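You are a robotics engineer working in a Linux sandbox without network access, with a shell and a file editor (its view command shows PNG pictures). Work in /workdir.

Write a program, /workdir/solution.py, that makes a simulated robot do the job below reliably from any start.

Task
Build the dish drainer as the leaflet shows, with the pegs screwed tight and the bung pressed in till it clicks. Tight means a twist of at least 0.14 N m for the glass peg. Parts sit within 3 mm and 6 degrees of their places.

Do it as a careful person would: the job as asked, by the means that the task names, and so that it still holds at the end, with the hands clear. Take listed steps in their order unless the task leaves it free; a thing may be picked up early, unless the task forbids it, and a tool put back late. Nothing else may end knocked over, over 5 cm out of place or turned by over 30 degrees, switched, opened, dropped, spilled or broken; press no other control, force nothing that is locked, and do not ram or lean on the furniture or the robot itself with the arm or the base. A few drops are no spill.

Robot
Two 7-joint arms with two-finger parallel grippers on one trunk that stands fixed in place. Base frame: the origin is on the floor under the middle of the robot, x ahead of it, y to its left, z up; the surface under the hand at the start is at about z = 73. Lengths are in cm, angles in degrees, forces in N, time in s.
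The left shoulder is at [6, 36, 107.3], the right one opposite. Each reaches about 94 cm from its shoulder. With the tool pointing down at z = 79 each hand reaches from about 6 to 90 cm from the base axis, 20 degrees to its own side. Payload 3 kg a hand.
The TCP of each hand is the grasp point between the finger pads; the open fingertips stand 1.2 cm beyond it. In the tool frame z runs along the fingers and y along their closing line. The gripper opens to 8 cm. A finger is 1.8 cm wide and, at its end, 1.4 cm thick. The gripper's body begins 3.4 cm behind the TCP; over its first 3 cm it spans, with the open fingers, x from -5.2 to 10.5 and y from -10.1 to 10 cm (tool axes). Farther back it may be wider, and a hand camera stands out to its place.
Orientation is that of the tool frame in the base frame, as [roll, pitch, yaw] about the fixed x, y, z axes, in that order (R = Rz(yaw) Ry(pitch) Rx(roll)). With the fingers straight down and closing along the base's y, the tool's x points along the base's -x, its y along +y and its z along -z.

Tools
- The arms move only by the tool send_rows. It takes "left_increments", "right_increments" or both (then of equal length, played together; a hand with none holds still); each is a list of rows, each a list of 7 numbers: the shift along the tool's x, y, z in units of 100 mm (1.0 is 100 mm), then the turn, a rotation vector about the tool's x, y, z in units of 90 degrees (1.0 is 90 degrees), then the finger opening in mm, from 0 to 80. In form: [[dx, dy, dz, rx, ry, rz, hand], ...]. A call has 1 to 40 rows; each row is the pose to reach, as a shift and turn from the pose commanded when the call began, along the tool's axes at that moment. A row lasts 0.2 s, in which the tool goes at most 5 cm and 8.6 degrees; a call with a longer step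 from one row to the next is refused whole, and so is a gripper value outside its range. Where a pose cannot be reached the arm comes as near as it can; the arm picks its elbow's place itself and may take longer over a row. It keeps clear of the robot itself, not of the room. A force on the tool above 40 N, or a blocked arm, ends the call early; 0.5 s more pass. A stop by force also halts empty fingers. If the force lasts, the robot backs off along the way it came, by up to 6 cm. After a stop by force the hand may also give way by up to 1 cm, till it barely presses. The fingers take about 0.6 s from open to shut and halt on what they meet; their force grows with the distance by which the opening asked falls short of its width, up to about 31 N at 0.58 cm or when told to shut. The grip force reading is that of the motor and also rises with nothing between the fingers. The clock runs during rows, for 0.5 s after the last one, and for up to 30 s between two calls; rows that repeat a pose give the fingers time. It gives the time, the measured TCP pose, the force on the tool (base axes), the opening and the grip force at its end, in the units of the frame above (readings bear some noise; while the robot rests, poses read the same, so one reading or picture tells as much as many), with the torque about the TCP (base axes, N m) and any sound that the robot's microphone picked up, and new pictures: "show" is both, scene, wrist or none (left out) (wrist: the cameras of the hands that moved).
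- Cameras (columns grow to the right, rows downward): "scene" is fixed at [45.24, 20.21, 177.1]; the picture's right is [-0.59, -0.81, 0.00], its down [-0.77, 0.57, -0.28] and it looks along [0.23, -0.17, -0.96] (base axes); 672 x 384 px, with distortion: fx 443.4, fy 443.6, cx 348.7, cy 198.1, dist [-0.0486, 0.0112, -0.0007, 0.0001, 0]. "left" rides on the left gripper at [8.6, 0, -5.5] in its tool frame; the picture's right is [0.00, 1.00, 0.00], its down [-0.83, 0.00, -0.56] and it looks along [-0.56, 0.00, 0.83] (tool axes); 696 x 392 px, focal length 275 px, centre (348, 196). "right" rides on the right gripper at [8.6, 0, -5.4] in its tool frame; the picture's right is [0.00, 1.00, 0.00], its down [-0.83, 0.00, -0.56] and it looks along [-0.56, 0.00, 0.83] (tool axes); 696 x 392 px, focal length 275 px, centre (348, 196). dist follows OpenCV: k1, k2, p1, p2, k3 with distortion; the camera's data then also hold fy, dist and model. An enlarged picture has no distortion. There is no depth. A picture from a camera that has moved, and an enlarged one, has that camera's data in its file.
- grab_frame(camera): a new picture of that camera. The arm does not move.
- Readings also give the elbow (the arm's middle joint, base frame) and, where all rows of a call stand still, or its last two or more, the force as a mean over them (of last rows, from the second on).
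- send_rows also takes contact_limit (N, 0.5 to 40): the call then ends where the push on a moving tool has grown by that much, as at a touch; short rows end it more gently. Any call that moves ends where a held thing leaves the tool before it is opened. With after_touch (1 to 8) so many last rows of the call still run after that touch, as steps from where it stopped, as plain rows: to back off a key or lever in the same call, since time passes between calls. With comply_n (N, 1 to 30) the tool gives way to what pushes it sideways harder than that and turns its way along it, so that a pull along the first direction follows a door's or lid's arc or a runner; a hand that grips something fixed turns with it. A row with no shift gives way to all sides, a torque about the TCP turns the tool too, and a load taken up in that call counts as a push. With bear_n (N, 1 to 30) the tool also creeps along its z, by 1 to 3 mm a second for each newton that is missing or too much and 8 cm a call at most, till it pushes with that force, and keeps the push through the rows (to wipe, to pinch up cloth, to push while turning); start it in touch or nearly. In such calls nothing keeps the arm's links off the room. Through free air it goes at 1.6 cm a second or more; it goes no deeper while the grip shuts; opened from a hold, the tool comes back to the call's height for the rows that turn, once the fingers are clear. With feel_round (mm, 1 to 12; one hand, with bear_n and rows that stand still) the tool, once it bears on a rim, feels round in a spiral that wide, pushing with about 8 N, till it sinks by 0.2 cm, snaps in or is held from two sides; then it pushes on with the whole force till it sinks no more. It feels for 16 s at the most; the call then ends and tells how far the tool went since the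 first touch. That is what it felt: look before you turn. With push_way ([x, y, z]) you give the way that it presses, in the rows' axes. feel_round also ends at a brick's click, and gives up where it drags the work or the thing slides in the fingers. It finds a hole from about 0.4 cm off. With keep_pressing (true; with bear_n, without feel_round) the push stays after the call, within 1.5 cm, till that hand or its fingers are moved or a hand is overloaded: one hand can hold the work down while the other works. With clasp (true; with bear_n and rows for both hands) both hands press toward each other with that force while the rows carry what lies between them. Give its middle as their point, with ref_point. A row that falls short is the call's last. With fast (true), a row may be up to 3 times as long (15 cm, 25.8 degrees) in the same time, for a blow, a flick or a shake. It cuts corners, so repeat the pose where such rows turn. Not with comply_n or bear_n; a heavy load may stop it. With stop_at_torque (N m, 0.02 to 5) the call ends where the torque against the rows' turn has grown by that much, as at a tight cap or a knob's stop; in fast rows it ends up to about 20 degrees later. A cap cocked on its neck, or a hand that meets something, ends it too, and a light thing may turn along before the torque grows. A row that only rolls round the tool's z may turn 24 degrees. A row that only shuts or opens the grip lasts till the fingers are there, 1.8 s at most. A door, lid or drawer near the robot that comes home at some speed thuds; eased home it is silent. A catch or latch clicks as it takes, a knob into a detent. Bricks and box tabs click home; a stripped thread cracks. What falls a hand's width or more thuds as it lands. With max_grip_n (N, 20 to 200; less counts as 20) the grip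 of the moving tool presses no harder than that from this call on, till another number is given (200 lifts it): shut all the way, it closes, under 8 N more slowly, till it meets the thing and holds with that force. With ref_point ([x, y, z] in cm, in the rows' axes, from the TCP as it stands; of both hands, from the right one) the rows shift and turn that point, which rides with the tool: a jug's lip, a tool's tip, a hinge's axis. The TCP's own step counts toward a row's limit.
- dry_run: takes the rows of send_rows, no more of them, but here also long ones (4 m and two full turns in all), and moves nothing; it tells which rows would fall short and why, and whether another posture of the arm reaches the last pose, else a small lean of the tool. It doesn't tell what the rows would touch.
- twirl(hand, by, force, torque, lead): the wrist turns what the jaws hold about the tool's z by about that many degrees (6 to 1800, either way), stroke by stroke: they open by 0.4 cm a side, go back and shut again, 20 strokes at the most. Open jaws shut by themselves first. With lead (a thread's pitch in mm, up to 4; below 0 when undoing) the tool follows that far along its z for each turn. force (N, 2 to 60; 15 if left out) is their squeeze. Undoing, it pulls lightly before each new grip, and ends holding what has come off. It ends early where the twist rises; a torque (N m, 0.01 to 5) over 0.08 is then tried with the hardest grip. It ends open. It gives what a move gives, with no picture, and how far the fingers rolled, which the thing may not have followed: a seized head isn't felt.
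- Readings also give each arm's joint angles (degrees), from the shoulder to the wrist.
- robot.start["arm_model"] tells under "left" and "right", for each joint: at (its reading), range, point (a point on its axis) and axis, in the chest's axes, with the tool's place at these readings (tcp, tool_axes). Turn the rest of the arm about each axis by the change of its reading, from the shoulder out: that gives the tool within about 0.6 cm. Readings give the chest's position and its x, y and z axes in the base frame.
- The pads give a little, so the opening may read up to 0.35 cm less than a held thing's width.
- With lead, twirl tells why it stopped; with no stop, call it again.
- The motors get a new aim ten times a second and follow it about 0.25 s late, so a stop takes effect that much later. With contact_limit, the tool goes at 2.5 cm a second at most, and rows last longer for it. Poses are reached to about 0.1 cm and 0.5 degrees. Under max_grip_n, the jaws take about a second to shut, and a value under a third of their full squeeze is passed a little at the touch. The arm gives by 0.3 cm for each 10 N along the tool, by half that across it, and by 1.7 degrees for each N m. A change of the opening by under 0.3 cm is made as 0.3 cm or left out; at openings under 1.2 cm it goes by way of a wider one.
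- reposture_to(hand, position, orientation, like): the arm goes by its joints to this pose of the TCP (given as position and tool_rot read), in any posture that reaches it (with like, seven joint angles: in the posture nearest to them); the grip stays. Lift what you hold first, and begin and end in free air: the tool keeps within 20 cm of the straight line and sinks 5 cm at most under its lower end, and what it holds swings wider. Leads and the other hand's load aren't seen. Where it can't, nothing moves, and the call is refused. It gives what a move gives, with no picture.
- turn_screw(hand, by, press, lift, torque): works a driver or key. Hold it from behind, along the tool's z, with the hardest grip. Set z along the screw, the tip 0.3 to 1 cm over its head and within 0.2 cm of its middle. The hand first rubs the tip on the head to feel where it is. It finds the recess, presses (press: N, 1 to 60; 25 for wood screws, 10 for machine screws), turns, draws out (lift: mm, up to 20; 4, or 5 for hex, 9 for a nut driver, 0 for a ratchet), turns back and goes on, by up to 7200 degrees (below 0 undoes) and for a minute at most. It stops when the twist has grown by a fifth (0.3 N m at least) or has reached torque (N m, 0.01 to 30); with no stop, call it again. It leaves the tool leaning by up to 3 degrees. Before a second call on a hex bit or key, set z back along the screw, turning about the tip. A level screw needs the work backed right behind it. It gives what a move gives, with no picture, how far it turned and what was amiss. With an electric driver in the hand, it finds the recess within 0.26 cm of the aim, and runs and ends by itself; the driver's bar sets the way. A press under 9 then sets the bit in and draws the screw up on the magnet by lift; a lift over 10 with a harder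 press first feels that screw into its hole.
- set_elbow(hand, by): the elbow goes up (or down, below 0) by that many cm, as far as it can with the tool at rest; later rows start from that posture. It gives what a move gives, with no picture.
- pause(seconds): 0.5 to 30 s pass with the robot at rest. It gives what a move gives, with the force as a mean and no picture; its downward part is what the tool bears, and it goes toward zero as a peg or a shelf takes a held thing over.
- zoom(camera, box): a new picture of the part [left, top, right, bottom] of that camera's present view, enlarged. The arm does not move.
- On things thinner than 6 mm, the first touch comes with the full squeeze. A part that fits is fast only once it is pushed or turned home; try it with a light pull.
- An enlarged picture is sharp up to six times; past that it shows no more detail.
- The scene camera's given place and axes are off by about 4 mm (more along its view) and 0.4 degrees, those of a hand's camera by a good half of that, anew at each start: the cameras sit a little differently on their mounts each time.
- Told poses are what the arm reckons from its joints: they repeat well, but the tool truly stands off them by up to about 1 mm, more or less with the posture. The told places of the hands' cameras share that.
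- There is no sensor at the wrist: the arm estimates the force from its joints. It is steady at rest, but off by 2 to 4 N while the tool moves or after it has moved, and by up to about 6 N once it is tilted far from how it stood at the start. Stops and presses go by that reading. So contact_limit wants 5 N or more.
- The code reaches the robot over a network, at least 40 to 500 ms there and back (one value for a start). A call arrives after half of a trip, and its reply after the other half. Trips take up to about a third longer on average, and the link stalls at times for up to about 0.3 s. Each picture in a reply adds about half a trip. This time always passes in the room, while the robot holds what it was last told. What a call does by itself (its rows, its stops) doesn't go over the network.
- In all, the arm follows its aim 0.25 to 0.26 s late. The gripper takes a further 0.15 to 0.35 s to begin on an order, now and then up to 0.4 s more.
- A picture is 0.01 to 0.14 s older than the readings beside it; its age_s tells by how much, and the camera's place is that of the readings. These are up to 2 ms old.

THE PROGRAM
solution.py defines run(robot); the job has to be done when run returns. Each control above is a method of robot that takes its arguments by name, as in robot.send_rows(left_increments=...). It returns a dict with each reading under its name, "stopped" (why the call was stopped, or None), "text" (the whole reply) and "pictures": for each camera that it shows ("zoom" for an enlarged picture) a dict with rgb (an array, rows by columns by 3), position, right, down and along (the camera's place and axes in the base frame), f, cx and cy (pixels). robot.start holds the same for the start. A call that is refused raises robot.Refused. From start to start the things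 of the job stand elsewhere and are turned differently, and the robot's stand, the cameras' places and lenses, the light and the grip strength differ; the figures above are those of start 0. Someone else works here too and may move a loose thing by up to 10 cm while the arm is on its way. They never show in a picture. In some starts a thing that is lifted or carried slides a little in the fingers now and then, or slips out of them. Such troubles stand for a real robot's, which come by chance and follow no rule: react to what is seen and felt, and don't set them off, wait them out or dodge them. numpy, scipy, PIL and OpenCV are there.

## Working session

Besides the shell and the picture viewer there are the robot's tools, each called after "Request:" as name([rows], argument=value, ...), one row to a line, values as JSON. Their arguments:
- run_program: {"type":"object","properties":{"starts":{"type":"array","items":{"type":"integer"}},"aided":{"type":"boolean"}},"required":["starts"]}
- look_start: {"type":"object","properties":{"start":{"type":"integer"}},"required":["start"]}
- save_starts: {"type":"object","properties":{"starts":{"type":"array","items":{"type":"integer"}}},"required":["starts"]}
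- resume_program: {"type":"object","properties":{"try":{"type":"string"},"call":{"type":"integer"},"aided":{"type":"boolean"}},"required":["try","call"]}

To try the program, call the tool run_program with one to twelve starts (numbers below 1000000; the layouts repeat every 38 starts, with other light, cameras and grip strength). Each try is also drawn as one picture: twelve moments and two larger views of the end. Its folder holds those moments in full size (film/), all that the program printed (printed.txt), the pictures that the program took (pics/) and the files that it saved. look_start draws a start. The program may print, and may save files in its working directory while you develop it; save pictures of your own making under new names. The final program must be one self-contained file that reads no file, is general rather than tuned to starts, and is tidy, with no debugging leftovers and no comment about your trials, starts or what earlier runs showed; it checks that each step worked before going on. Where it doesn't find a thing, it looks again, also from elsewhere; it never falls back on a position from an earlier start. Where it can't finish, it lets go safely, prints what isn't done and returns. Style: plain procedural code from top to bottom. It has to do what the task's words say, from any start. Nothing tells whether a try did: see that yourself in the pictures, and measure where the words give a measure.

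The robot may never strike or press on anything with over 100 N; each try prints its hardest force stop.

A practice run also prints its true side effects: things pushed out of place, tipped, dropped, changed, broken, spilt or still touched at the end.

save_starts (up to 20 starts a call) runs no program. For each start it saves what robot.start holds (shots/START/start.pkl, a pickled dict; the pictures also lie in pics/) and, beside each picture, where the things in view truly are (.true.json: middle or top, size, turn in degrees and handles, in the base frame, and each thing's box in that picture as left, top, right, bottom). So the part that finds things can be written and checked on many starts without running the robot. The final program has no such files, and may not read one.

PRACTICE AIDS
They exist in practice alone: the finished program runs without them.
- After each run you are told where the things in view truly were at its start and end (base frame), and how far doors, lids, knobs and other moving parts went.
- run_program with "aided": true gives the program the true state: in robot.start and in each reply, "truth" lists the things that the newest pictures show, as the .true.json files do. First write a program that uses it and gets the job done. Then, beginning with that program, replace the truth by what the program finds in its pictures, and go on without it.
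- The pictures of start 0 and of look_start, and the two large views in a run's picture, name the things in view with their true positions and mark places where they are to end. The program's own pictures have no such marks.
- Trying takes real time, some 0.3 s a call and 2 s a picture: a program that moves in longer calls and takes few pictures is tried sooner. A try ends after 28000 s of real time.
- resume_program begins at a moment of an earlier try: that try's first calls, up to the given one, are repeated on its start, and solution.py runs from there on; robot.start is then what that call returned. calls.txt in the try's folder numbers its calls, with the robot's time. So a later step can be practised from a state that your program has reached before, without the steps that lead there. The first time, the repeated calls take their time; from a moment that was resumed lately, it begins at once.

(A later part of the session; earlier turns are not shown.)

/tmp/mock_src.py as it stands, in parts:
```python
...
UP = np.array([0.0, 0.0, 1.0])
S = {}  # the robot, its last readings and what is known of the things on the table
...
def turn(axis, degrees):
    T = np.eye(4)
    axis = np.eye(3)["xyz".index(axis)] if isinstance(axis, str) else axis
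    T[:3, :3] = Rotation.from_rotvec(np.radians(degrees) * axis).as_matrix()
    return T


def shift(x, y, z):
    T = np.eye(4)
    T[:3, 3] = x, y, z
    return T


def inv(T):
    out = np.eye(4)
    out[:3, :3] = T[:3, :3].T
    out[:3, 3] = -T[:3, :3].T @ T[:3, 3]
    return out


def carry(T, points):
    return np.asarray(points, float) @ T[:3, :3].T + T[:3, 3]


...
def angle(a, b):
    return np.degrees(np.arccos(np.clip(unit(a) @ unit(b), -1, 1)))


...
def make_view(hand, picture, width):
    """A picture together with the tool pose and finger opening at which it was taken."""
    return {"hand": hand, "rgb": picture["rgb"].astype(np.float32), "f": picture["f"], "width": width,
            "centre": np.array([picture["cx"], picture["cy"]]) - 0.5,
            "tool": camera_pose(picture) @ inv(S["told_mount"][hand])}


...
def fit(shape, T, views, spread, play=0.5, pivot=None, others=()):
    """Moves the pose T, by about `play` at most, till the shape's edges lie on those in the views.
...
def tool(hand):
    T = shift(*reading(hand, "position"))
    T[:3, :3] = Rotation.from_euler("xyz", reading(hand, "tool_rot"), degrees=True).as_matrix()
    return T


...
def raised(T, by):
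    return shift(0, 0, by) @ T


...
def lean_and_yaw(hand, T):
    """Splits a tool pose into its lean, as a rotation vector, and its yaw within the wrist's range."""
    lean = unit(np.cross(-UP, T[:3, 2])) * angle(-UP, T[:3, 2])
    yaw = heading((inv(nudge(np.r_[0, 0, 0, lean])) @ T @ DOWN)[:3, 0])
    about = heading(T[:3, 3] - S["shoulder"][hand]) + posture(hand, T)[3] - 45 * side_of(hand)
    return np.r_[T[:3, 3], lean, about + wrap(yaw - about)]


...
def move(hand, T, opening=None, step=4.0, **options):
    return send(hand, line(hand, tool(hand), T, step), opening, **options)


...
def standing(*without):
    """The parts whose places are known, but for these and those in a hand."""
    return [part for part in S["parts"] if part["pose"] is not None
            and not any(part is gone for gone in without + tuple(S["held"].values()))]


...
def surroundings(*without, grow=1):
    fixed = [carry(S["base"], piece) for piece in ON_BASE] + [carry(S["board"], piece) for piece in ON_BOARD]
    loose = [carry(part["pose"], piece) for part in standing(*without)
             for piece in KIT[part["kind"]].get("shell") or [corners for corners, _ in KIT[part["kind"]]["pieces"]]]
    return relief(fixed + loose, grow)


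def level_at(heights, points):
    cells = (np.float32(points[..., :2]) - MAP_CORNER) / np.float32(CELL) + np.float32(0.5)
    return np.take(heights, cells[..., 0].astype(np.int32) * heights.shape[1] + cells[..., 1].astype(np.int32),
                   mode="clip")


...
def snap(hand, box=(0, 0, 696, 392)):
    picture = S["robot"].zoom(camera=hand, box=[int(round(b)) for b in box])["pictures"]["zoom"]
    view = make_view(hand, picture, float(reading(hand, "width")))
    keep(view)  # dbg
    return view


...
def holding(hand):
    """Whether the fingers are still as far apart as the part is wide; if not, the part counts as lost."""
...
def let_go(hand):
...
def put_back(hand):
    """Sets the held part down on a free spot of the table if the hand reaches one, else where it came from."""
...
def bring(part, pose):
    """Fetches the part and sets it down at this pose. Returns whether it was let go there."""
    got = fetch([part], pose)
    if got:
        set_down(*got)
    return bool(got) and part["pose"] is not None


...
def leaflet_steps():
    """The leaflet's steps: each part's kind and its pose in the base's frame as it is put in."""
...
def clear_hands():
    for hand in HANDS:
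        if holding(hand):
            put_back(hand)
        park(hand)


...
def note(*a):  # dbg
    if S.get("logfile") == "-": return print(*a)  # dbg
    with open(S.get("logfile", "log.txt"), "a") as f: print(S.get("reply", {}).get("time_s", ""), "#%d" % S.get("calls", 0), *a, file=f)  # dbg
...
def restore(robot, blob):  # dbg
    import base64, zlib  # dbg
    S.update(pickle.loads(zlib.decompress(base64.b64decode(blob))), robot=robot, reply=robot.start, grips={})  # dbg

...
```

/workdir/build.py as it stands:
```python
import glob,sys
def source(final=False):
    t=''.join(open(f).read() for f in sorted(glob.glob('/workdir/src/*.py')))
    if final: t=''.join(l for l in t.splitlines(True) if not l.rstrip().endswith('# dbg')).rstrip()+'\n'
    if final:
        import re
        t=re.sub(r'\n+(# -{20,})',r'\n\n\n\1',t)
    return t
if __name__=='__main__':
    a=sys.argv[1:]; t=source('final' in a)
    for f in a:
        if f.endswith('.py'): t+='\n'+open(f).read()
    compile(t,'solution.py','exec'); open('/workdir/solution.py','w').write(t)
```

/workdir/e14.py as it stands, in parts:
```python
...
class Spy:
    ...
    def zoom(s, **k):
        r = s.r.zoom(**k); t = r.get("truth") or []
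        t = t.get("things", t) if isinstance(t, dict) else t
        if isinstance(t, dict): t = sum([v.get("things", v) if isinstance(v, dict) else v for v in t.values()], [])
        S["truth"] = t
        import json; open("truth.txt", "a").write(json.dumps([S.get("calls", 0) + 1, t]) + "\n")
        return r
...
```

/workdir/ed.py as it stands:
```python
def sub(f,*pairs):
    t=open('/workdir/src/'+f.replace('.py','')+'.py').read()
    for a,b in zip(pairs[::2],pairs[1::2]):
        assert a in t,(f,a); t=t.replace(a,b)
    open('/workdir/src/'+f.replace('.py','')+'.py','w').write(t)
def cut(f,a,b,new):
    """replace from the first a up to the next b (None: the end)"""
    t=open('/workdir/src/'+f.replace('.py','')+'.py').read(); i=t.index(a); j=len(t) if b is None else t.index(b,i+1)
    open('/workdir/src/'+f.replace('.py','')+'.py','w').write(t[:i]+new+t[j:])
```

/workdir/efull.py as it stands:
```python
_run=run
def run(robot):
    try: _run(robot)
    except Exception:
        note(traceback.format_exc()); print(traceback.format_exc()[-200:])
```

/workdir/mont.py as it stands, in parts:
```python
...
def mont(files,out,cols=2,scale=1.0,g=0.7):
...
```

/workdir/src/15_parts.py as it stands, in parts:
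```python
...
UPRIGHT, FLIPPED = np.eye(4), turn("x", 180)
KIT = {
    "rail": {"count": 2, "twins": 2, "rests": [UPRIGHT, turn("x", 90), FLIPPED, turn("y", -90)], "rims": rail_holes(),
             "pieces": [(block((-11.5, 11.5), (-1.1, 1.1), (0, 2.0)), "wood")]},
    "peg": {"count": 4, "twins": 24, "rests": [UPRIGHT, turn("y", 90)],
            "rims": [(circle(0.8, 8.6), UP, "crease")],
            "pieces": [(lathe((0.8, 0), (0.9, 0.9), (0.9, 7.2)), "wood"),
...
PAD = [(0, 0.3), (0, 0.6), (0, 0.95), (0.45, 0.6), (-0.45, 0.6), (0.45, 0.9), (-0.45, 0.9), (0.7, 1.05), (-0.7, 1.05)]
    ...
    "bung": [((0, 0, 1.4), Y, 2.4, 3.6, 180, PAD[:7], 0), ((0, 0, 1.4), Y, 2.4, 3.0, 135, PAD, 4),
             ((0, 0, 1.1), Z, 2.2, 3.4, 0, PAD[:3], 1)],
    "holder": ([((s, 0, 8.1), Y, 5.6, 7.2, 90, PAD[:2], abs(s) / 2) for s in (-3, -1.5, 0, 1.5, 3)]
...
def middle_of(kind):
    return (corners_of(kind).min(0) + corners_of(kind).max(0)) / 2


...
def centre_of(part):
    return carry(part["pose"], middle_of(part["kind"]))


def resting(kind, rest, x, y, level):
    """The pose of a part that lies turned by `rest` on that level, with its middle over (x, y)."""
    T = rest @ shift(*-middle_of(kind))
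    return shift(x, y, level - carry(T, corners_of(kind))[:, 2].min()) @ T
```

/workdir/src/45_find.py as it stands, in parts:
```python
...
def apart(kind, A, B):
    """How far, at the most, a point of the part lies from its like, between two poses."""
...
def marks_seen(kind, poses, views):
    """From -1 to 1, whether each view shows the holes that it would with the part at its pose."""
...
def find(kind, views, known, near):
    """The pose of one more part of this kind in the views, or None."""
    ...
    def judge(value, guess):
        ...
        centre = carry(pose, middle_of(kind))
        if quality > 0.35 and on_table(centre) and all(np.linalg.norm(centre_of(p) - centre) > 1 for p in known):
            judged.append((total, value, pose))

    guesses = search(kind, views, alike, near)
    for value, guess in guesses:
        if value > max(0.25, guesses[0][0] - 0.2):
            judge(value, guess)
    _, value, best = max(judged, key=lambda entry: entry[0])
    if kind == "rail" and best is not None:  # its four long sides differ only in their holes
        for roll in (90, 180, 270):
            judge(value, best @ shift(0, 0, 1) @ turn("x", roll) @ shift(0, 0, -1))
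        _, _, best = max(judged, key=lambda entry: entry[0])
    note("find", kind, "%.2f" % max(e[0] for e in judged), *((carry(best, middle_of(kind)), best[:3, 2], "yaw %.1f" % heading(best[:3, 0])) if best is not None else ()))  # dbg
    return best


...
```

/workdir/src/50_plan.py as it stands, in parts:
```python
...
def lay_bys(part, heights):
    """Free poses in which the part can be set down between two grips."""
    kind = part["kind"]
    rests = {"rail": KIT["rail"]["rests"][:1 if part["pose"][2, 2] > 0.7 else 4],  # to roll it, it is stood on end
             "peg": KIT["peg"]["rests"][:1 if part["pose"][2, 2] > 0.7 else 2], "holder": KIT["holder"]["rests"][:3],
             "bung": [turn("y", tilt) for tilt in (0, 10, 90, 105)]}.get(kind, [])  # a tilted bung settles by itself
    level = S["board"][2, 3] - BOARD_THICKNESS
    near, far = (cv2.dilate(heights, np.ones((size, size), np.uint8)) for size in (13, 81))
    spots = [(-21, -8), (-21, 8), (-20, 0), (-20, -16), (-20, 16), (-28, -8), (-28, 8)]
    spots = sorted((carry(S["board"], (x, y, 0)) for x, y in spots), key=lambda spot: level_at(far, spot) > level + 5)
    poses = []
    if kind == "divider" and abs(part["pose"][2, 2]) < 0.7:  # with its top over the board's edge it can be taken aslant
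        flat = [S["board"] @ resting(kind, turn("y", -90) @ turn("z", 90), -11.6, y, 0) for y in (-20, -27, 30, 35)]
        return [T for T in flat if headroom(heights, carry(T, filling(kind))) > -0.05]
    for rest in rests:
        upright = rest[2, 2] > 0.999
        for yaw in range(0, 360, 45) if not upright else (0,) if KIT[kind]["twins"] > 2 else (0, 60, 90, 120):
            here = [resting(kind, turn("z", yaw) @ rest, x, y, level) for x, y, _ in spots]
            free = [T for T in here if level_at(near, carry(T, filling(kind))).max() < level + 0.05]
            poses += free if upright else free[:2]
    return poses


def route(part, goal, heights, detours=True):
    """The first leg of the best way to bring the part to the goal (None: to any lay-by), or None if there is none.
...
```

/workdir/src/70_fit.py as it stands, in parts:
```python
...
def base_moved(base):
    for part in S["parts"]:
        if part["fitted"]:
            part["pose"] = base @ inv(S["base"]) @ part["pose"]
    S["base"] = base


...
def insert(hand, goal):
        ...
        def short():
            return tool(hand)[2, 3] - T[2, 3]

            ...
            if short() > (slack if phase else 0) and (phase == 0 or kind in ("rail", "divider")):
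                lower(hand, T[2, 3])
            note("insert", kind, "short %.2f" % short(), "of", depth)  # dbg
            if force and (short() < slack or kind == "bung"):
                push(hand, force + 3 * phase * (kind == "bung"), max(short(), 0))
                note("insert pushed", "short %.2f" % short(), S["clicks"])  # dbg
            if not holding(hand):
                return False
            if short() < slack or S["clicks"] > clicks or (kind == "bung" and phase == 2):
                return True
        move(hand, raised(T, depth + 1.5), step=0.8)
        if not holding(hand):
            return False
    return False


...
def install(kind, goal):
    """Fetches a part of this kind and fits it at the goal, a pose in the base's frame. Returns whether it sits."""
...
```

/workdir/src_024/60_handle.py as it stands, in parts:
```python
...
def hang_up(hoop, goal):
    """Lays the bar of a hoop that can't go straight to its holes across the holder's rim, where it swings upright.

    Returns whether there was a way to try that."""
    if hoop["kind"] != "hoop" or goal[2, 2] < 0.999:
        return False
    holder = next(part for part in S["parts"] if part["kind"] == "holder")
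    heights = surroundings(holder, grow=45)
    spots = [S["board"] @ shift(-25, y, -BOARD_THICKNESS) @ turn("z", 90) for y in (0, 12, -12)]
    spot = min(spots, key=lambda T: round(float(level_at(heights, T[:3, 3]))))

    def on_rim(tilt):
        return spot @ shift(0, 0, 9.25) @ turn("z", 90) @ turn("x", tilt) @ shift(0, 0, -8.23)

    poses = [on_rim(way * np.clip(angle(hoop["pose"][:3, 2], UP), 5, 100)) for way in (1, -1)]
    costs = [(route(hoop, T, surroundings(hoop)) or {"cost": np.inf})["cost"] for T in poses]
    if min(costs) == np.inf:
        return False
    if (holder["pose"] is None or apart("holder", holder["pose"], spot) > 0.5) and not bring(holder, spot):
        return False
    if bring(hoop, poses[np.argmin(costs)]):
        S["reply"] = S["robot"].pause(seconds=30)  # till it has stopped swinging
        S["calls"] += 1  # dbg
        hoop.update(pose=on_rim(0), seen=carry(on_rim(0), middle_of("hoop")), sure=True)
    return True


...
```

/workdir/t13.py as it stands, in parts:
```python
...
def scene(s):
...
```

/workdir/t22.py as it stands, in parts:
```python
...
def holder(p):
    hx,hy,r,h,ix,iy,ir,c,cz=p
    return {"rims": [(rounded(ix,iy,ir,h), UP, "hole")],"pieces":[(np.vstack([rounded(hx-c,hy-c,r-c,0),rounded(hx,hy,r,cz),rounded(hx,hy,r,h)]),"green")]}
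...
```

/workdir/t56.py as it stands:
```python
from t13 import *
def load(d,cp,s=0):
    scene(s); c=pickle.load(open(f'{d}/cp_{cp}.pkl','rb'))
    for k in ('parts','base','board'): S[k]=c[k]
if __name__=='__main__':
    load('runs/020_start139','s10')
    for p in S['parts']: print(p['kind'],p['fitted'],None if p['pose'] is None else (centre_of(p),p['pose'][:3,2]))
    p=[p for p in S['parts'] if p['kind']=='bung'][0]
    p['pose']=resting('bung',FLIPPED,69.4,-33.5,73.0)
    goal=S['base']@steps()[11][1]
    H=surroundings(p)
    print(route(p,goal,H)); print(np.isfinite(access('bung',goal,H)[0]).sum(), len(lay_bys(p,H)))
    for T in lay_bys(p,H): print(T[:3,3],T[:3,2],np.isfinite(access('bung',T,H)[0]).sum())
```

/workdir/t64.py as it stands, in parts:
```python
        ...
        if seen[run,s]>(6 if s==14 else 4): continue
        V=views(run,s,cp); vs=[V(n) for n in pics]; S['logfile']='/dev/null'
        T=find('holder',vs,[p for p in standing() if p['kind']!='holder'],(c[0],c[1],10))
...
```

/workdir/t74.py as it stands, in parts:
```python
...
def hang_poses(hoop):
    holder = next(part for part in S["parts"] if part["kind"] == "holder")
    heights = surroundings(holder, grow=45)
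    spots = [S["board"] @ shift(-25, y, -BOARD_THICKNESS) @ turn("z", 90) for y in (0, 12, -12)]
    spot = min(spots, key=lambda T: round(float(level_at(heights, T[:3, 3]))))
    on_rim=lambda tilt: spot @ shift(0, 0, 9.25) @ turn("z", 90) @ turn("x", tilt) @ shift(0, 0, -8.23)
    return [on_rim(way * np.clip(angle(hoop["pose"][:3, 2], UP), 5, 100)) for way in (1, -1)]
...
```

```bash
cd /workdir; for d in 020_start128 020_start123; do awk '/ leg bung/{f=1} /STEP 11/{f=0} f' runs/$d/log.txt | grep -vE "^[0-9.]+ #[0-9]+    [lr] |pic |base q" | cut -c1-170 | tail -32; echo; done
```

```text
698.1 #394 leg bung right 15.4 True [ 91.69 -27.07  75.78   6.69 -29.94   0.    12.29] [ 68.86 -14.26  76.73  21.39  21.03  -0.   134.52]
720.2 #396 take bung right q0.88 [ 0.    0.07  0.01  0.07 -0.03  0.13] [ 91.94 -26.99  73.88]
726.8 #401 DROP bung at 0.4 [ 91.6  -27.09  82.53]
729.0 #403 LOST bung None
729.0 #403 CHECKPOINT d403 call 403
735.9 #410 find bung 1.90 [ 92.07 -27.11  75.05] [0. 0. 1.] yaw -72.9
735.9 #410 TRUTH bung [([92.1, -27.1, 75.1], 71.0, 0)]
746.1 #416 find bung 2.19 [ 92.13 -27.08  74.97] [-0.01 -0.    1.  ] yaw 7.0
746.1 #416 TRUTH bung [([92.1, -27.1, 75.1], 71.0, 0)]
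746.1 #416 leg bung right 15.4 True [ 91.82 -27.12  75.79   3.82 -30.17   0.     6.95] [ 68.86 -14.26  76.73  21.39  21.03  -0.   134.52]
769.2 #418 take bung right q0.92 [ 0.01 -0.02  0.03  0.03 -0.03  1.54] [ 92.14 -27.1   73.9 ]
781.7 #424 in hand bung q1.00 [-0.04  0.01 -0.01 -0.01  0.44 -0.01]
781.7 #424 socket q1.00 [ 0.09 -0.16 -0.    0.    0.   -0.  ]
784.4 #426 insert bung short 0.73 of 0.8
787.3 #427 insert pushed short 0.72 0
793.6 #429 insert wiggled short 0.72
793.6 #429 insert bung short 0.72 of 0.8
796.4 #430 insert pushed short 0.68 0
802.5 #432 insert wiggled short 0.69
802.5 #432 insert bung short 0.69 of 0.8
805.4 #433 insert pushed short 0.68 0
808.1 #436 in place bung q0.24 [-0.   -0.   -0.11 -0.02 -0.1  -0.  ]
820.0 #446 in place bung q0.22 [-0.   -0.   -0.06  0.07 -0.05  0.01]
820.0 #446 in place bung q0.20 [-0.02 -0.01  0.74  0.03 -0.15  0.01]
820.0 #446 in place bung q0.22 [ 0.03  0.01  0.34 -0.04  0.33  0.  ]
826.6 #452 find bung 1.69 [ 67.12 -10.97  75.66] [-0. -0. -1.] yaw -115.9
826.6 #452 TRUTH bung [([67.2, -11.0, 75.7], -115.0, 180)]
837.8 #458 find bung 2.13 [ 67.14 -10.97  75.56] [ 0.  0. -1.] yaw -122.2
837.8 #458 TRUTH bung [([67.2, -11.0, 75.7], -115.0, 180)]
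837.8 #458 drag bung inf inf inf
837.8 #458 drag bung inf inf inf

1031.9 #483 leg bung right 45.9 False [ 60.14 -25.    75.36  12.08 -23.89   0.    61.64] [55.51  0.46 75.4  22.5   0.   -0.   90.  ]
1052.7 #485 take bung right q0.44 [-0.   -0.09 -0.12 -0.51 -0.01 -0.  ] [ 61.   -24.03  74.17]
1065.4 #493 find bung 1.54 [ 60.58 -25.6   74.17] [-0.69  0.72 -0.  ] yaw -136.3
1065.4 #493 TRUTH bung [([60.3, -25.3, 74.1], 68.0, 54)]
1079.4 #500 find bung 1.73 [ 60.39 -25.13  74.3 ] [-0.42 -0.85  0.32] yaw -100.9
1079.4 #500 TRUTH bung [([60.3, -25.3, 74.1], 68.0, 54)]
1079.4 #500 leg bung right 23.0 True [ 60.07 -25.64  75.29  15.35 -12.02   0.    66.15] [ 66.96  -4.33  76.71  45.23  26.65  -0.   -59.49]
1101.0 #502 take bung right q0.56 [ 0.02 -0.18  0.1  -5.14  0.47  1.71] [ 60.64 -24.22  73.95]
1114.8 #509 in hand bung q0.47 [-0.01 -0.02 -0.06  0.03  0.04 -0.03]
1114.8 #509 socket q0.00 [ 0.  0.  0. -0. -0. -0.]
1125.6 #513 in hand bung q0.43 [-0.   -0.01 -0.02  0.01  0.04 -0.03]
1125.6 #513 socket q0.00 [ 0.  0.  0. -0. -0. -0.]
1128.8 #515 insert bung short 0.99 of 0.8
1133.1 #516 insert pushed short 0.50 0
1135.9 #519 in place bung q0.30 [ 0.04  0.02 -0.13 -0.14  0.28 -0.  ]
1146.3 #527 in place bung q0.31 [ 0.   -0.02 -0.04  0.15 -0.09  0.  ]
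1146.3 #527 in place bung q0.41 [-0.06  0.05  0.12 -0.38 -0.37 -0.01]
1146.3 #527 in place bung q0.36 [ 0.04  0.04 -0.14 -0.37  0.23 -0.02]
1154.2 #533 find bung 1.58 [66.69 -3.63 76.12] [0.07 0.19 0.98] yaw -55.3
1154.2 #533 TRUTH bung [([66.8, -3.5, 76.6], -145.0, 82)]
1166.1 #539 find bung 1.61 [66.82 -3.51 76.59] [-0.74 -0.66  0.14] yaw -114.7
1166.1 #539 TRUTH bung [([66.8, -3.5, 76.6], -145.0, 82)]
1166.1 #539 leg bung right 17.8 True [ 66.14  -4.06  77.39  22.83 -29.36   0.    43.49] [ 66.74  -4.31  76.9   38.93  22.57  -0.   -59.9 ]
1187.2 #541 take bung right q0.89 [-0.01 -0.01  0.07 -0.19 -0.12  0.03] [67.57 -2.82 76.46]
1200.3 #548 in hand bung q0.87 [ 0.   -0.    0.03 -0.01 -0.18 -0.02]
1200.3 #548 socket q0.00 [ 0.  0. -0.  0.  0. -0.]
1204.1 #550 insert bung short 0.72 of 0.8
1208.1 #551 insert pushed short 0.13 1
1211.1 #554 in place bung q0.42 [-0.01  0.    0.17  0.   -0.05  0.  ]
1222.3 #563 in place bung q0.76 [-0.    0.08  0.2  -0.59  0.2  -0.  ]
1222.3 #563 in place bung q0.88 [-0.    0.01  0.22 -0.24  0.25 -0.  ]
1222.3 #563 in place bung q0.77 [ 0.06  0.05 -0.02 -0.28  0.43 -0.01]
```

```bash
cd /workdir && python3 - <<'EOF'
from ed import *
sub('15_parts',
'''             ((0, 0, 1.1), Z, 2.2, 3.4, 0, PAD[:3], 1)],''',
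'''             ((0, 0, 1.1), Z, 2.2, 3.4, 0, PAD[:3], 1), ((0, 0, 0.3), FLIPPED, 1.38, 2.4, 15, PAD[2:3], 12)],''')
sub('50_plan','for tilt in (0, 10, 90, 105)]','for tilt in (0, 10, 90, 105, 180)]','upright = rest[2, 2] > 0.999','upright = abs(rest[2, 2]) > 0.999')
sub('60_handle','''    spot = min(spots, key=lambda T: round(float(level_at(heights, T[:3, 3]))))
''','''    taken = [T for T in spots if holder["pose"] is not None and apart("holder", holder["pose"], T) < 0.5]
    spot = min(taken or spots, key=lambda T: round(float(level_at(heights, T[:3, 3]))))
''','''    if (holder["pose"] is None or apart("holder", holder["pose"], spot) > 0.5) and not bring(holder, spot):
''','''    if not taken and not bring(holder, spot):
''')
sub('70_fit','''            if short() < slack or S["clicks"] > clicks or (kind == "bung" and phase == 2):
                return True
''','''            if S["clicks"] > clicks:
                return True
            if kind == "bung" and np.linalg.norm((tool(hand) - T)[:2, 3]) > 0.35:  # it has tipped between the pads
                note("TIPPED")  # dbg
                move(hand, raised(tool(hand), 2), step=0.5)
                return False
            if short() < slack or (kind == "bung" and phase == 2):
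                return True
''')
EOF
cat > t78.py <<'EOF'
from t56 import *
def plan(p):
    goal=S['base']@leaflet_steps()[11][1]
    for k in range(5):
        t0=time.time(); leg=route(p,goal,surroundings(p))
        if not leg: print('  none'); return
        print('  ',leg['hand'],'%.1f'%leg['cost'],leg['last'],leg['span'],lean_and_yaw(leg['hand'],leg['take']).round(),lean_and_yaw(leg['hand'],leg['leave']).round(),'%.1fs'%(time.time()-t0))
        if leg['last']: return
        p['pose']=leg['leave']@inv(leg['grip'])
if __name__=='__main__':
  load('runs/020_start128','d403',14); p=[p for p in S['parts'] if p['kind']=='bung'][0]
  p['pose']=resting('bung',FLIPPED,67.2,-11.0,74.6); print(carry(inv(S['base']),centre_of(p))); plan(p)
  load('runs/028_start380021','s10',380021); p=[p for p in S['parts'] if p['kind']=='bung'][0]
  S['base']=S['base']@shift(-.22,.11,0)
  p['pose']=resting('bung',FLIPPED,68.3,-5.2,74.9); print(carry(inv(S['base']),centre_of(p))); plan(p)
  V=[make_view('right',geo.load(f),8.) for f in sorted(glob.glob('runs/028_start380021/pics/*zoom.png'))[-3:]] if 0 else None
  for s in (13,17):
    scene(s); p=[p for p in S['parts'] if p['kind']=='bung'][0]; print(s); plan(p)
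EOF
python3 t78.py; ls runs/028_start380021/pics | tail -32 | grep png | tr '\n' ' '; grep -E "#5[3-7][0-9] pic" runs/028_start380021/log.txt | cut -c1-60; tail -3 runs/028_start380021/calls.txt; head -3 runs/028_start380021/calls.txt
```

```text
[-7.28 -9.17  1.66]
  none
[ -3.33 -14.39   1.95]
   right 63.5 False [1.38 2.4  0.  ] [ 68.  -5.  78.   2.   7.  -0. -15.] [49.  1. 76. -5.  5.  0. 45.] 10.8s
   right 45.3 False [2.4 3.6 0. ] [ 49.   1.  75. -32.  32.   0.  45.] [ 57.  -8.  75.  21.  21.  -0. 135.] 10.0s
   left 25.4 False [2.4 3.6 0. ] [ 56.  -7.  75.   0.  -0.   0. -45.] [ 56.  -7.  75.  11.  11.  -0. -45.] 10.1s
   right 17.8 True [2.4 3.6 0. ] [ 56.  -7.  75. -37. -37.   0. 135.] [ 66.  -3.  77.  26.  27.  -0. 135.] 10.3s
13
   right 48.6 False [2.4 3.6 0. ] [ 81. -39.  75.  18. -13.   0.  55.] [ 45.  12.  75. -37. -37.   0. 135.] 12.6s
   right 27.8 False [2.4 3.6 0. ] [ 46.  11.  75.   5.   5.  -0. 135.] [46. 11. 75. -8.  0.  0. 90.] 12.5s
   left 19.1 True [2.4 3.6 0. ] [ 46.  10.  75.  53.  -0.   0. -90.] [ 60.  -8.  77. -27. -27.   0. -45.] 11.6s
17
   right 46.9 False [2.4 3.6 0. ] [ 62. -44.  75.  29.  44.  -0. -34.] [ 51. -10.  75.  16.  16.  -0. 135.] 12.0s
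   left 26.8 False [2.4 3.6 0. ] [ 50.  -9.  75.   0.  -0.   0. -45.] [ 50.  -9.  75.  15.  -0.   0. -90.] 11.8s
   right 18.6 True [2.4 3.6 0. ] [ 50.  -9.  75. -53.   0.   0.  90.] [ 65. -14.  77.  27. -27.   0.  45.] 12.4s
579_zoom.png 582_zoom.png 584_zoom.png 586_zoom.png 588_zoom.png 591_zoom.png 593_zoom.png 596_zoom.png 598_zoom.png 603_zoom.png 606_zoom.png 608_zoom.png 611_zoom.png 615_zoom.png 617_zoom.png 619_zoom.png 1367.4 #531 pic right d0531 f275 w 3.65
1369.7 #533 pic right d0533 f371 w 7.99
1372.4 #536 pic right d0536 f514 w 7.99
1374.6 #538 pic right d0538 f450 w 7.99
1377.6 #540 pic right d0540 f283 w 7.99
1379.5 #542 pic right d0542 f275 w 7.99
1382.3 #545 pic right d0545 f275 w 7.99
1390.2 #547 pic right d0547 f574 w 7.99
1394.0 #550 pic right d0550 f760 w 7.99
1396.2 #552 pic right d0552 f679 w 7.99
1420.4 #557 pic left d0557 f551 w 3.02
1426.1 #560 pic right d0560 f284 w 7.99
1427.9 #562 pic right d0562 f275 w 7.99
1430.8 #565 pic right d0565 f275 w 7.99
1439.7 #568 pic right d0568 f579 w 7.99
1442.3 #570 pic right d0570 f760 w 7.99
1444.5 #572 pic right d0572 f679 w 7.99
574 1453.8 s send_rows
575 1454.8 s send_rows
576 1455.8 s send_rows
1 2.4 s send_rows
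2 3.9 s send_rows
3 4.0 s zoom
```

```bash
cd /workdir && python3 - <<'EOF'
from ed import *
sub('15_parts','((0, 0, 0.3), FLIPPED, 1.38, 2.4, 15, PAD[2:3], 12)','((0, 0, 0.12), FLIPPED, 1.38, 2.4, 30, PAD[2:3], 12)')
EOF
cat > t79.py <<'EOF'
from t78 import *
if len(sys.argv)>1:
  load('runs/020_start128','d403',14); p=[p for p in S['parts'] if p['kind']=='bung'][0]
  p['pose']=resting('bung',FLIPPED,67.2,-11.0,74.6); print(route(p,None,surroundings(p)))
D='runs/028_start380021'
load(D,'s10',380021); c=pickle.load(open(D+'/cp_s10.pkl','rb'))
for k in ('mount','told_mount','white','focal','mapped'): S[k]=c[k]
S['base']=S['base']@shift(-.22,.11,0)
p=[p for p in S['parts'] if p['kind']=='bung'][0]; p['pose']=None; S['verbose']=1
F=sorted(glob.glob(D+'/pics/*zoom.png'))
for sl in (slice(-3,None),slice(-10,-7)):
    V=[make_view('right',geo.load(f),8.) for f in F[sl]]; print([f[-12:-9] for f in F[sl]],[round(v['f']) for v in V])
    T=find('bung',V,standing(),(68.2,-5.1,6))
    for rest in (FLIPPED,):
      for tilt in (0,20):
        for az in range(0,360,90) if tilt else (0,):
          G=shift(68.25,-5.15,76.0)@turn('z',az)@turn('y',tilt)@rest@shift(*-middle_of('bung'))
          P,q=fit(KIT['bung'],G,V,(1,1,.3,6,6,10),.6,shift(68.25,-5.15,76.0)); print(tilt,az,'%.2f'%q,carry(P,middle_of('bung')),P[:3,2],'%.2f'%marks_seen('bung',[P]*3,V))
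mont.mont([(v['rgb']).astype(np.uint8)[:,:,::-1].copy() for v in V],'/tmp/m.png',2,1.0,0)
EOF
python3 t79.py 1
```

```text
{'hand': 'right', 'grip': array([[-0.87,  0.  ,  0.5 , -0.47],
       [ 0.  , -1.  ,  0.  , -0.  ],
       [ 0.5 ,  0.  ,  0.87, -0.7 ],
       [ 0.  ,  0.  ,  0.  ,  1.  ]]), 'span': array([1.38, 2.4 , 0.  ]), 'take': array([[ -0.61,  -0.71,   0.35,  66.86],
       [ -0.61,   0.71,   0.35, -11.34],
       [ -0.5 ,  -0.  ,  -0.87,  77.5 ],
       [  0.  ,   0.  ,   0.  ,   1.  ]]), 'leave': array([[ 0.22, -0.97, -0.13, 56.65],
       [-0.84, -0.26,  0.48, 14.13],
       [-0.5 , -0.  , -0.87, 75.85],
       [ 0.  ,  0.  ,  0.  ,  1.  ]]), 'last': False, 'cost': np.float64(28.630279643858785)}
['615', '617', '619'] [579, 760, 679]
   guess bung 0.99 0.51 1.50 [68.2  -5.11 75.75] [-0.  0.  1.]
   guess bung 0.98 0.51 1.13 [68.2  -5.15 76.36] [-0.  0. -1.]
   guess bung 0.96 0.49 1.46 [68.19 -5.22 75.85] [0.98 0.18 0.  ]
   guess bung 0.95 0.40 1.33 [68.25 -5.29 75.85] [0.67 0.75 0.  ]
   guess bung 0.94 0.43 1.34 [68.44 -5.4  75.85] [-0.66  0.76  0.  ]
find bung 1.50 [68.2  -5.11 75.75] [-0.  0.  1.] yaw -104.9
0 0 0.53 [68.19 -5.17 76.34] [ 0.01  0.08 -1.  ] -0.07
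20 0 0.47 [68.29 -5.18 76.29] [-0.36  0.1  -0.93] -0.11
20 90 0.91 [68.23 -5.05 76.24] [-0.04 -0.58 -0.82] 0.37
20 180 0.51 [68.13 -5.12 76.45] [ 0.09 -0.02 -1.  ] -0.08
20 270 0.49 [68.21 -5.18 76.32] [-0.    0.09 -1.  ] -0.16
['593', '596', '598'] [574, 760, 679]
   guess bung 0.99 0.60 1.72 [68.11 -5.21 75.99] [-0.14  0.33  0.93]
   guess bung 0.98 0.55 1.20 [68.16 -5.13 76.37] [-0.  0. -1.]
   guess bung 0.96 0.50 1.51 [68.17 -5.22 75.85] [ 0.97  0.22 -0.  ]
   guess bung 0.96 0.50 1.44 [68.24 -5.34 76.14] [-0.26  0.95 -0.16]
   guess bung 0.93 0.49 1.46 [68.44 -5.14 75.85] [-0.86 -0.5   0.  ]
find bung 1.72 [68.11 -5.21 75.99] [-0.14  0.33  0.93] yaw -42.2
0 0 0.51 [68.17 -5.16 76.34] [ 0.    0.08 -1.  ] -0.09
20 0 0.45 [68.26 -5.17 76.3 ] [-0.37  0.08 -0.93] -0.14
20 90 0.89 [68.2  -5.04 76.24] [-0.04 -0.58 -0.82] 0.31
20 180 0.51 [68.15 -5.17 76.38] [ 0.07  0.08 -0.99] -0.09
20 270 0.51 [68.17 -5.17 76.34] [-0.    0.09 -1.  ] -0.09
```

View /tmp/m.png

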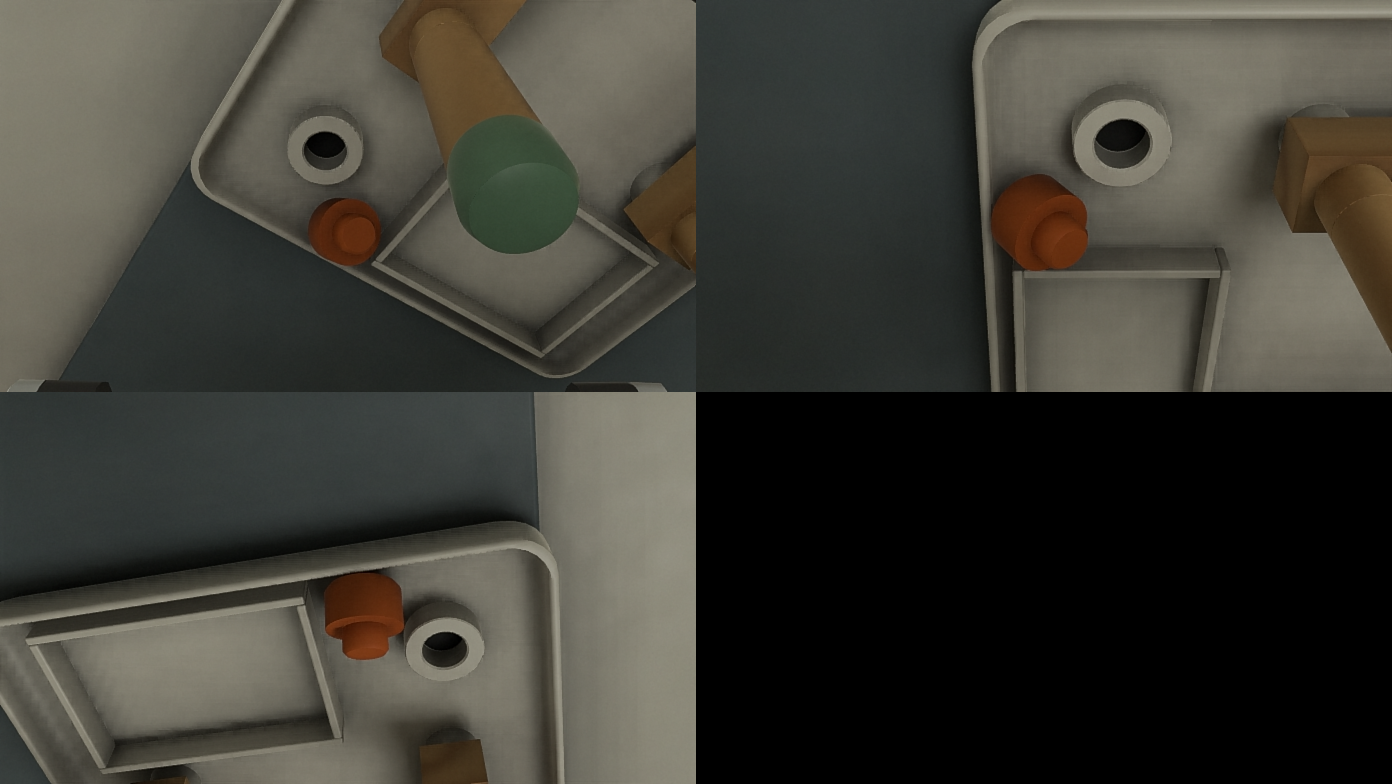

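```bash
cd /workdir && python3 - <<'EOF'
from ed import *
sub('45_find','''    _, value, best = max(judged, key=lambda entry: entry[0])
    if kind == "rail" and best is not None:  # its four long sides differ only in their holes
        for roll in (90, 180, 270):
            judge(value, best @ shift(0, 0, 1) @ turn("x", roll) @ shift(0, 0, -1))
        _, _, best = max(judged, key=lambda entry: entry[0])
''','''    total, value, best = max(judged, key=lambda entry: entry[0])
    turns = []
    if kind == "rail":  # its four long sides differ only in their holes
        turns = [turn("x", roll) for roll in (90, 180, 270)]
    if kind == "bung" and total < 1.8:  # it may lean on something, any way up
        turns = [turn("z", yaw) @ turn("y", tilt) for yaw in range(0, 360, 60) for tilt in (35, 70, 110, 145)]
    for by in turns if best is not None else []:
        judge(value, best @ shift(*middle_of(kind)) @ by @ shift(*-middle_of(kind)))
    _, _, best = max(judged, key=lambda entry: entry[0])
''')
EOF
cat > t80.py <<'EOF'
from t78 import *
def views_before(D,call,n=3):
    import re
    L=open(D+'/log.txt').read(); tags=re.findall(r'#(\d+) pic (\w+) d\d+ f\d+ w ([\d.]+)',L)
    F=sorted(glob.glob(D+'/pics/*zoom.png'))[-len(tags):]
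    k=[i for i,t in enumerate(tags) if int(t[0])<=call][-n:]
    return [make_view(tags[i][1],geo.load(F[i]),float(tags[i][2])) for i in k]
for D,cp,s,calls in (('runs/028_start380021','s10',380021,[(545,(68.3,-5.2)),(552,(68.3,-5.2)),(572,(68.3,-5.2))]),('runs/020_start123','s10',9,[(493,(60.3,-25.3)),(500,(60.3,-25.3)),(533,(66.8,-3.5)),(539,(66.8,-3.5))]),('runs/020_start128','s10',14,[(452,(67.2,-11)),(458,(67.2,-11))])):
    load(D,cp,s); c=pickle.load(open(D+f'/cp_{cp}.pkl','rb'))
    for k in ('mount','told_mount','white','focal','mapped'): S[k]=c[k]
    p=[p for p in S['parts'] if p['kind']=='bung'][0]
    for call,xy in calls:
        p['pose']=None; V=views_before(D,call); t0=time.time(); T=find('bung',V,standing(),(*xy,6)); print('   ',D,call,'tilt %.0f'%angle(T[:3,2],UP),'%.1fs'%(time.time()-t0))
        if call==572: p['pose']=T; plan(p)
EOF
python3 t80.py
```

```text
find bung 1.74 [68.48 -5.13 75.88] [-0.91 -0.26  0.31] yaw -169.4
    runs/028_start380021 545 tilt 72 8.6s
find bung 2.04 [68.2  -5.04 76.24] [-0.04 -0.58 -0.81] yaw 64.9
    runs/028_start380021 552 tilt 145 9.6s
find bung 2.04 [68.23 -5.05 76.23] [-0.04 -0.58 -0.81] yaw 80.7
    runs/028_start380021 572 tilt 145 9.6s
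   right 48.8 False [2.4 3.  0. ] [68. -5. 77.  9. -4.  0. 83.] [ 57.  -8.  75.  21.  21.  -0. -45.] 10.3s
   left 25.5 False [2.4 3.6 0. ] [ 56.  -7.  75.   0.  -0.   0. -45.] [ 56.  -7.  75.  11.  11.  -0. -45.] 10.0s
   right 17.9 True [2.4 3.6 0. ] [ 56.  -7.  75. -37. -37.   0. 135.] [ 66.  -3.  77.  26.  27.  -0. 135.] 10.2s
find bung 1.61 [ 60.28 -25.4   74.14] [ 0.83 -0.09  0.54] yaw -108.3
    runs/020_start123 493 tilt 57 8.4s
find bung 2.20 [ 60.28 -25.34  74.11] [ 0.78 -0.03  0.62] yaw 68.5
    runs/020_start123 500 tilt 52 9.7s
find bung 1.67 [66.58 -3.66 76.22] [ 0.48 -0.04  0.88] yaw -9.5
    runs/020_start123 533 tilt 29 9.9s
find bung 2.13 [66.81 -3.51 76.6 ] [-0.74 -0.66  0.14] yaw -120.3
    runs/020_start123 539 tilt 82 3.9s
find bung 1.72 [ 67.17 -10.96  75.75] [-0.    0.01 -1.  ] yaw -111.2
    runs/020_start128 452 tilt 180 8.7s
find bung 2.19 [ 67.14 -10.97  75.75] [ 0.    0.01 -1.  ] yaw -139.9
    runs/020_start128 458 tilt 180 3.7s
```

```bash
cd /workdir && cat > t81.py <<'EOF'
from t78 import *
import re, multiprocessing as mp
def one(D):
    L=open(D+'/log.txt').read(); tags=re.findall(r'#(\d+) pic (\w+) d\d+ f\d+ w ([\d.]+)',L); F=sorted(glob.glob(D+'/pics/*zoom.png'))[-len(tags):]
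    load(D,'s10',0); c=pickle.load(open(D+'/cp_s10.pkl','rb')); S['logfile']='/dev/null'
    for k in ('mount','told_mount','white','focal','mapped'): S[k]=c[k]
    p=[p for p in S['parts'] if p['kind']=='bung'][0]; out=[]
    for m in re.finditer(r'#(\d+) find bung ([\d.]+) \[(.*?)\] \[(.*?)\]',L[L.index('CHECKPOINT s10'):]):
        if float(m[2])>=1.8: out.append('ok'); continue
        k=[i for i,t in enumerate(tags) if int(t[0])<=int(m[1])][-3:]; V=[make_view(tags[i][1],geo.load(F[i]),float(tags[i][2])) for i in k]
        c0=np.array(m[3].split(),float); z0=np.array(m[4].split(),float); p['pose']=None
        T=find('bung',V,standing(),(*c0[:2],6)); out.append('#%s %s f%d tilt %.0f->%.0f d%.2f'%(m[1],m[2],V[1]['f'],angle(z0,UP),angle(T[:3,2],UP),np.linalg.norm(carry(T,middle_of('bung'))-c0)))
    return D[5:]+' '+' | '.join(out)
if __name__=='__main__':
    with mp.Pool(2) as P: print('\n'.join(P.map(one,sorted(glob.glob('runs/02[134]_*')),1)))
EOF
python3 t81.py
```

```text
021_start152 ok
021_start154 ok | #349 1.52 f275 tilt 0->0 d0.03 | ok
021_start155 ok
021_start156 ok | #299 1.54 f275 tilt 0->90 d0.29 | ok | ok
021_start157 ok
021_start160 ok | ok
021_start161 ok
021_start164 ok
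021_start166 ok
021_start167 ok | #310 1.55 f275 tilt 0->0 d0.02 | #316 1.71 f765 tilt 4->5 d0.00
021_start174 ok | ok | ok
021_start177 ok | ok
023_start191 ok
023_start196 ok | ok
023_start197 ok
023_start200 ok
023_start201 ok | ok
023_start203 ok | ok | ok
023_start206 ok
023_start207 ok | ok
023_start208 ok | #312 1.63 f275 tilt 0->0 d0.01 | #319 1.53 f765 tilt 0->0 d0.00 | #353 1.52 f275 tilt 76->33 d0.40 | #360 1.39 f763 tilt 20->55 d0.32 | #393 1.53 f275 tilt 84->55 d0.20 | #400 1.63 f760 tilt 21->62 d0.29 | #429 1.55 f275 tilt 0->67 d0.66 | #436 1.40 f765 tilt 63->63 d0.01 | ok | ok
023_start209 ok | ok | ok
023_start210 ok
023_start211 ok
024_start228 ok
024_start235 ok
024_start246 ok | ok
024_start251 ok
024_start252 ok
024_start254 ok
024_start255 ok | ok
024_start256 ok | ok
024_start257 ok
024_start258 ok
024_start259 ok
024_start284 ok
```

```bash
cd /workdir && cat > t82.py <<'EOF'
from t78 import *
import base64, zlib
c=pickle.load(open('runs/028_start380021/cp_s10.pkl','rb')); c['calls']=525; c['opening']={'left':8.,'right':0.}
blob=base64.b64encode(zlib.compress(pickle.dumps(c))).decode()
open('e17.py','w').write('''
def run(robot):
    try:
        restore(robot, "%s")
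        base_moved(S["base"] @ shift(-0.22, 0.11, 0))
        part = [p for p in S["parts"] if p["kind"] == "bung"][0]; to_do = leaflet_steps()[11:]
        T = tool("right"); T[:3, 3] = 66.01, -3.22, 77.2; goal = S["base"] @ to_do[0][1]
        part.update(in_hand=inv(T) @ goal, home=shift(88.72, -29.12, 74.13), width=2.4, opening=3.6, pose=goal, sure=True); S["held"]["right"] = part
        if "%s" == "A":
            move("right", raised(tool("right"), 2), step=0.5); snap("right")
            if holding("right"): put_back("right")
        else:
            let_go("right"); part["pose"] = None
        print(install(*to_do[0]), S["clicks"]); clear_hands()
    except Exception:
        note(traceback.format_exc()); print(traceback.format_exc()[-300:])
''' % (blob, sys.argv[1]))
EOF
python3 t82.py A; python3 mock.py 3 efull.py; FALL=1 python3 mock.py 3 efull.py; python3 build.py e17.py
```

```text
The dish drainer is built.
sim 656 s, calls 349, cpu 39 s strained rows: 0
The dish drainer is built.
sim 767 s, calls 408, cpu 38 s strained rows: 1
```

Request:
resume_program(try="028_start380021", call=525)

```text
start 380021: the program ran to its end; ended at 1430 s after 39 calls; force stops 0; side effects: none; picture: runs/029_start380021/film.png
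truly, at the start (base frame, cm): beech rail middle [77.5, -12.7, 75.0], turned 0.0 degrees; beech rail middle [77.5, -18.5, 75.0], turned 0.0 degrees; plate hoop middle [84.5, 42.9, 78.8], turned -90.0 degrees; plate hoop middle [84.5, 39.7, 78.8], turned -90.0 degrees; plate hoop middle [84.5, 36.5, 78.8], turned -90.0 degrees; plate hoop middle [84.5, 33.3, 78.8], turned -90.0 degrees; plate hoop middle [84.5, 30.1, 78.8], turned -90.0 degrees; cutlery holder middle [69.7, 48.5, 78.2], turned 46.0 degrees; cutlery divider middle [69.2, 31.3, 79.2], turned -90.0 degrees; glass peg middle [66.0, -25.0, 78.3], turned 90.0 degrees; glass peg middle [71.8, -25.0, 78.3], turned 90.0 degrees; glass peg middle [77.6, -25.0, 78.3], turned 90.0 degrees; glass peg middle [83.4, -25.0, 78.3], turned 90.0 degrees; drain bung middle [88.8, -29.3, 75.1], turned -88.0 degrees; bottle pump middle [65.0, 82.0, 79.6], turned 0.0 degrees; palm brush middle [73.0, 82.5, 77.4], turned 90.0 degrees
truly, at the end (base frame, cm): beech rail middle [77.5, 12.5, 76.6], turned -89.0 degrees; beech rail middle [66.5, 12.3, 76.6], turned 91.0 degrees; plate hoop middle [84.5, 42.8, 78.8], turned -90.0 degrees; plate hoop middle [91.1, 32.1, 74.0], turned 62.0 degrees; plate hoop middle [72.0, 12.1, 80.6], turned -89.0 degrees; plate hoop middle [72.1, 6.4, 80.6], turned -89.0 degrees; plate hoop middle [72.0, 8.9, 80.6], turned -89.0 degrees; cutlery holder middle [74.7, 55.0, 75.8], turned 146.0 degrees; cutlery divider middle [69.1, 31.3, 79.2], turned -90.0 degrees; glass peg middle [77.3, 22.8, 81.9], turned 117.0 degrees; glass peg middle [66.6, 2.1, 81.9], turned 93.0 degrees; glass peg middle [77.6, 2.2, 81.9], turned 108.0 degrees; glass peg middle [66.3, 22.7, 81.9], turned 118.0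 degrees; drain bung middle [66.4, -3.3, 75.9], turned -88.0 degrees
True 1
```

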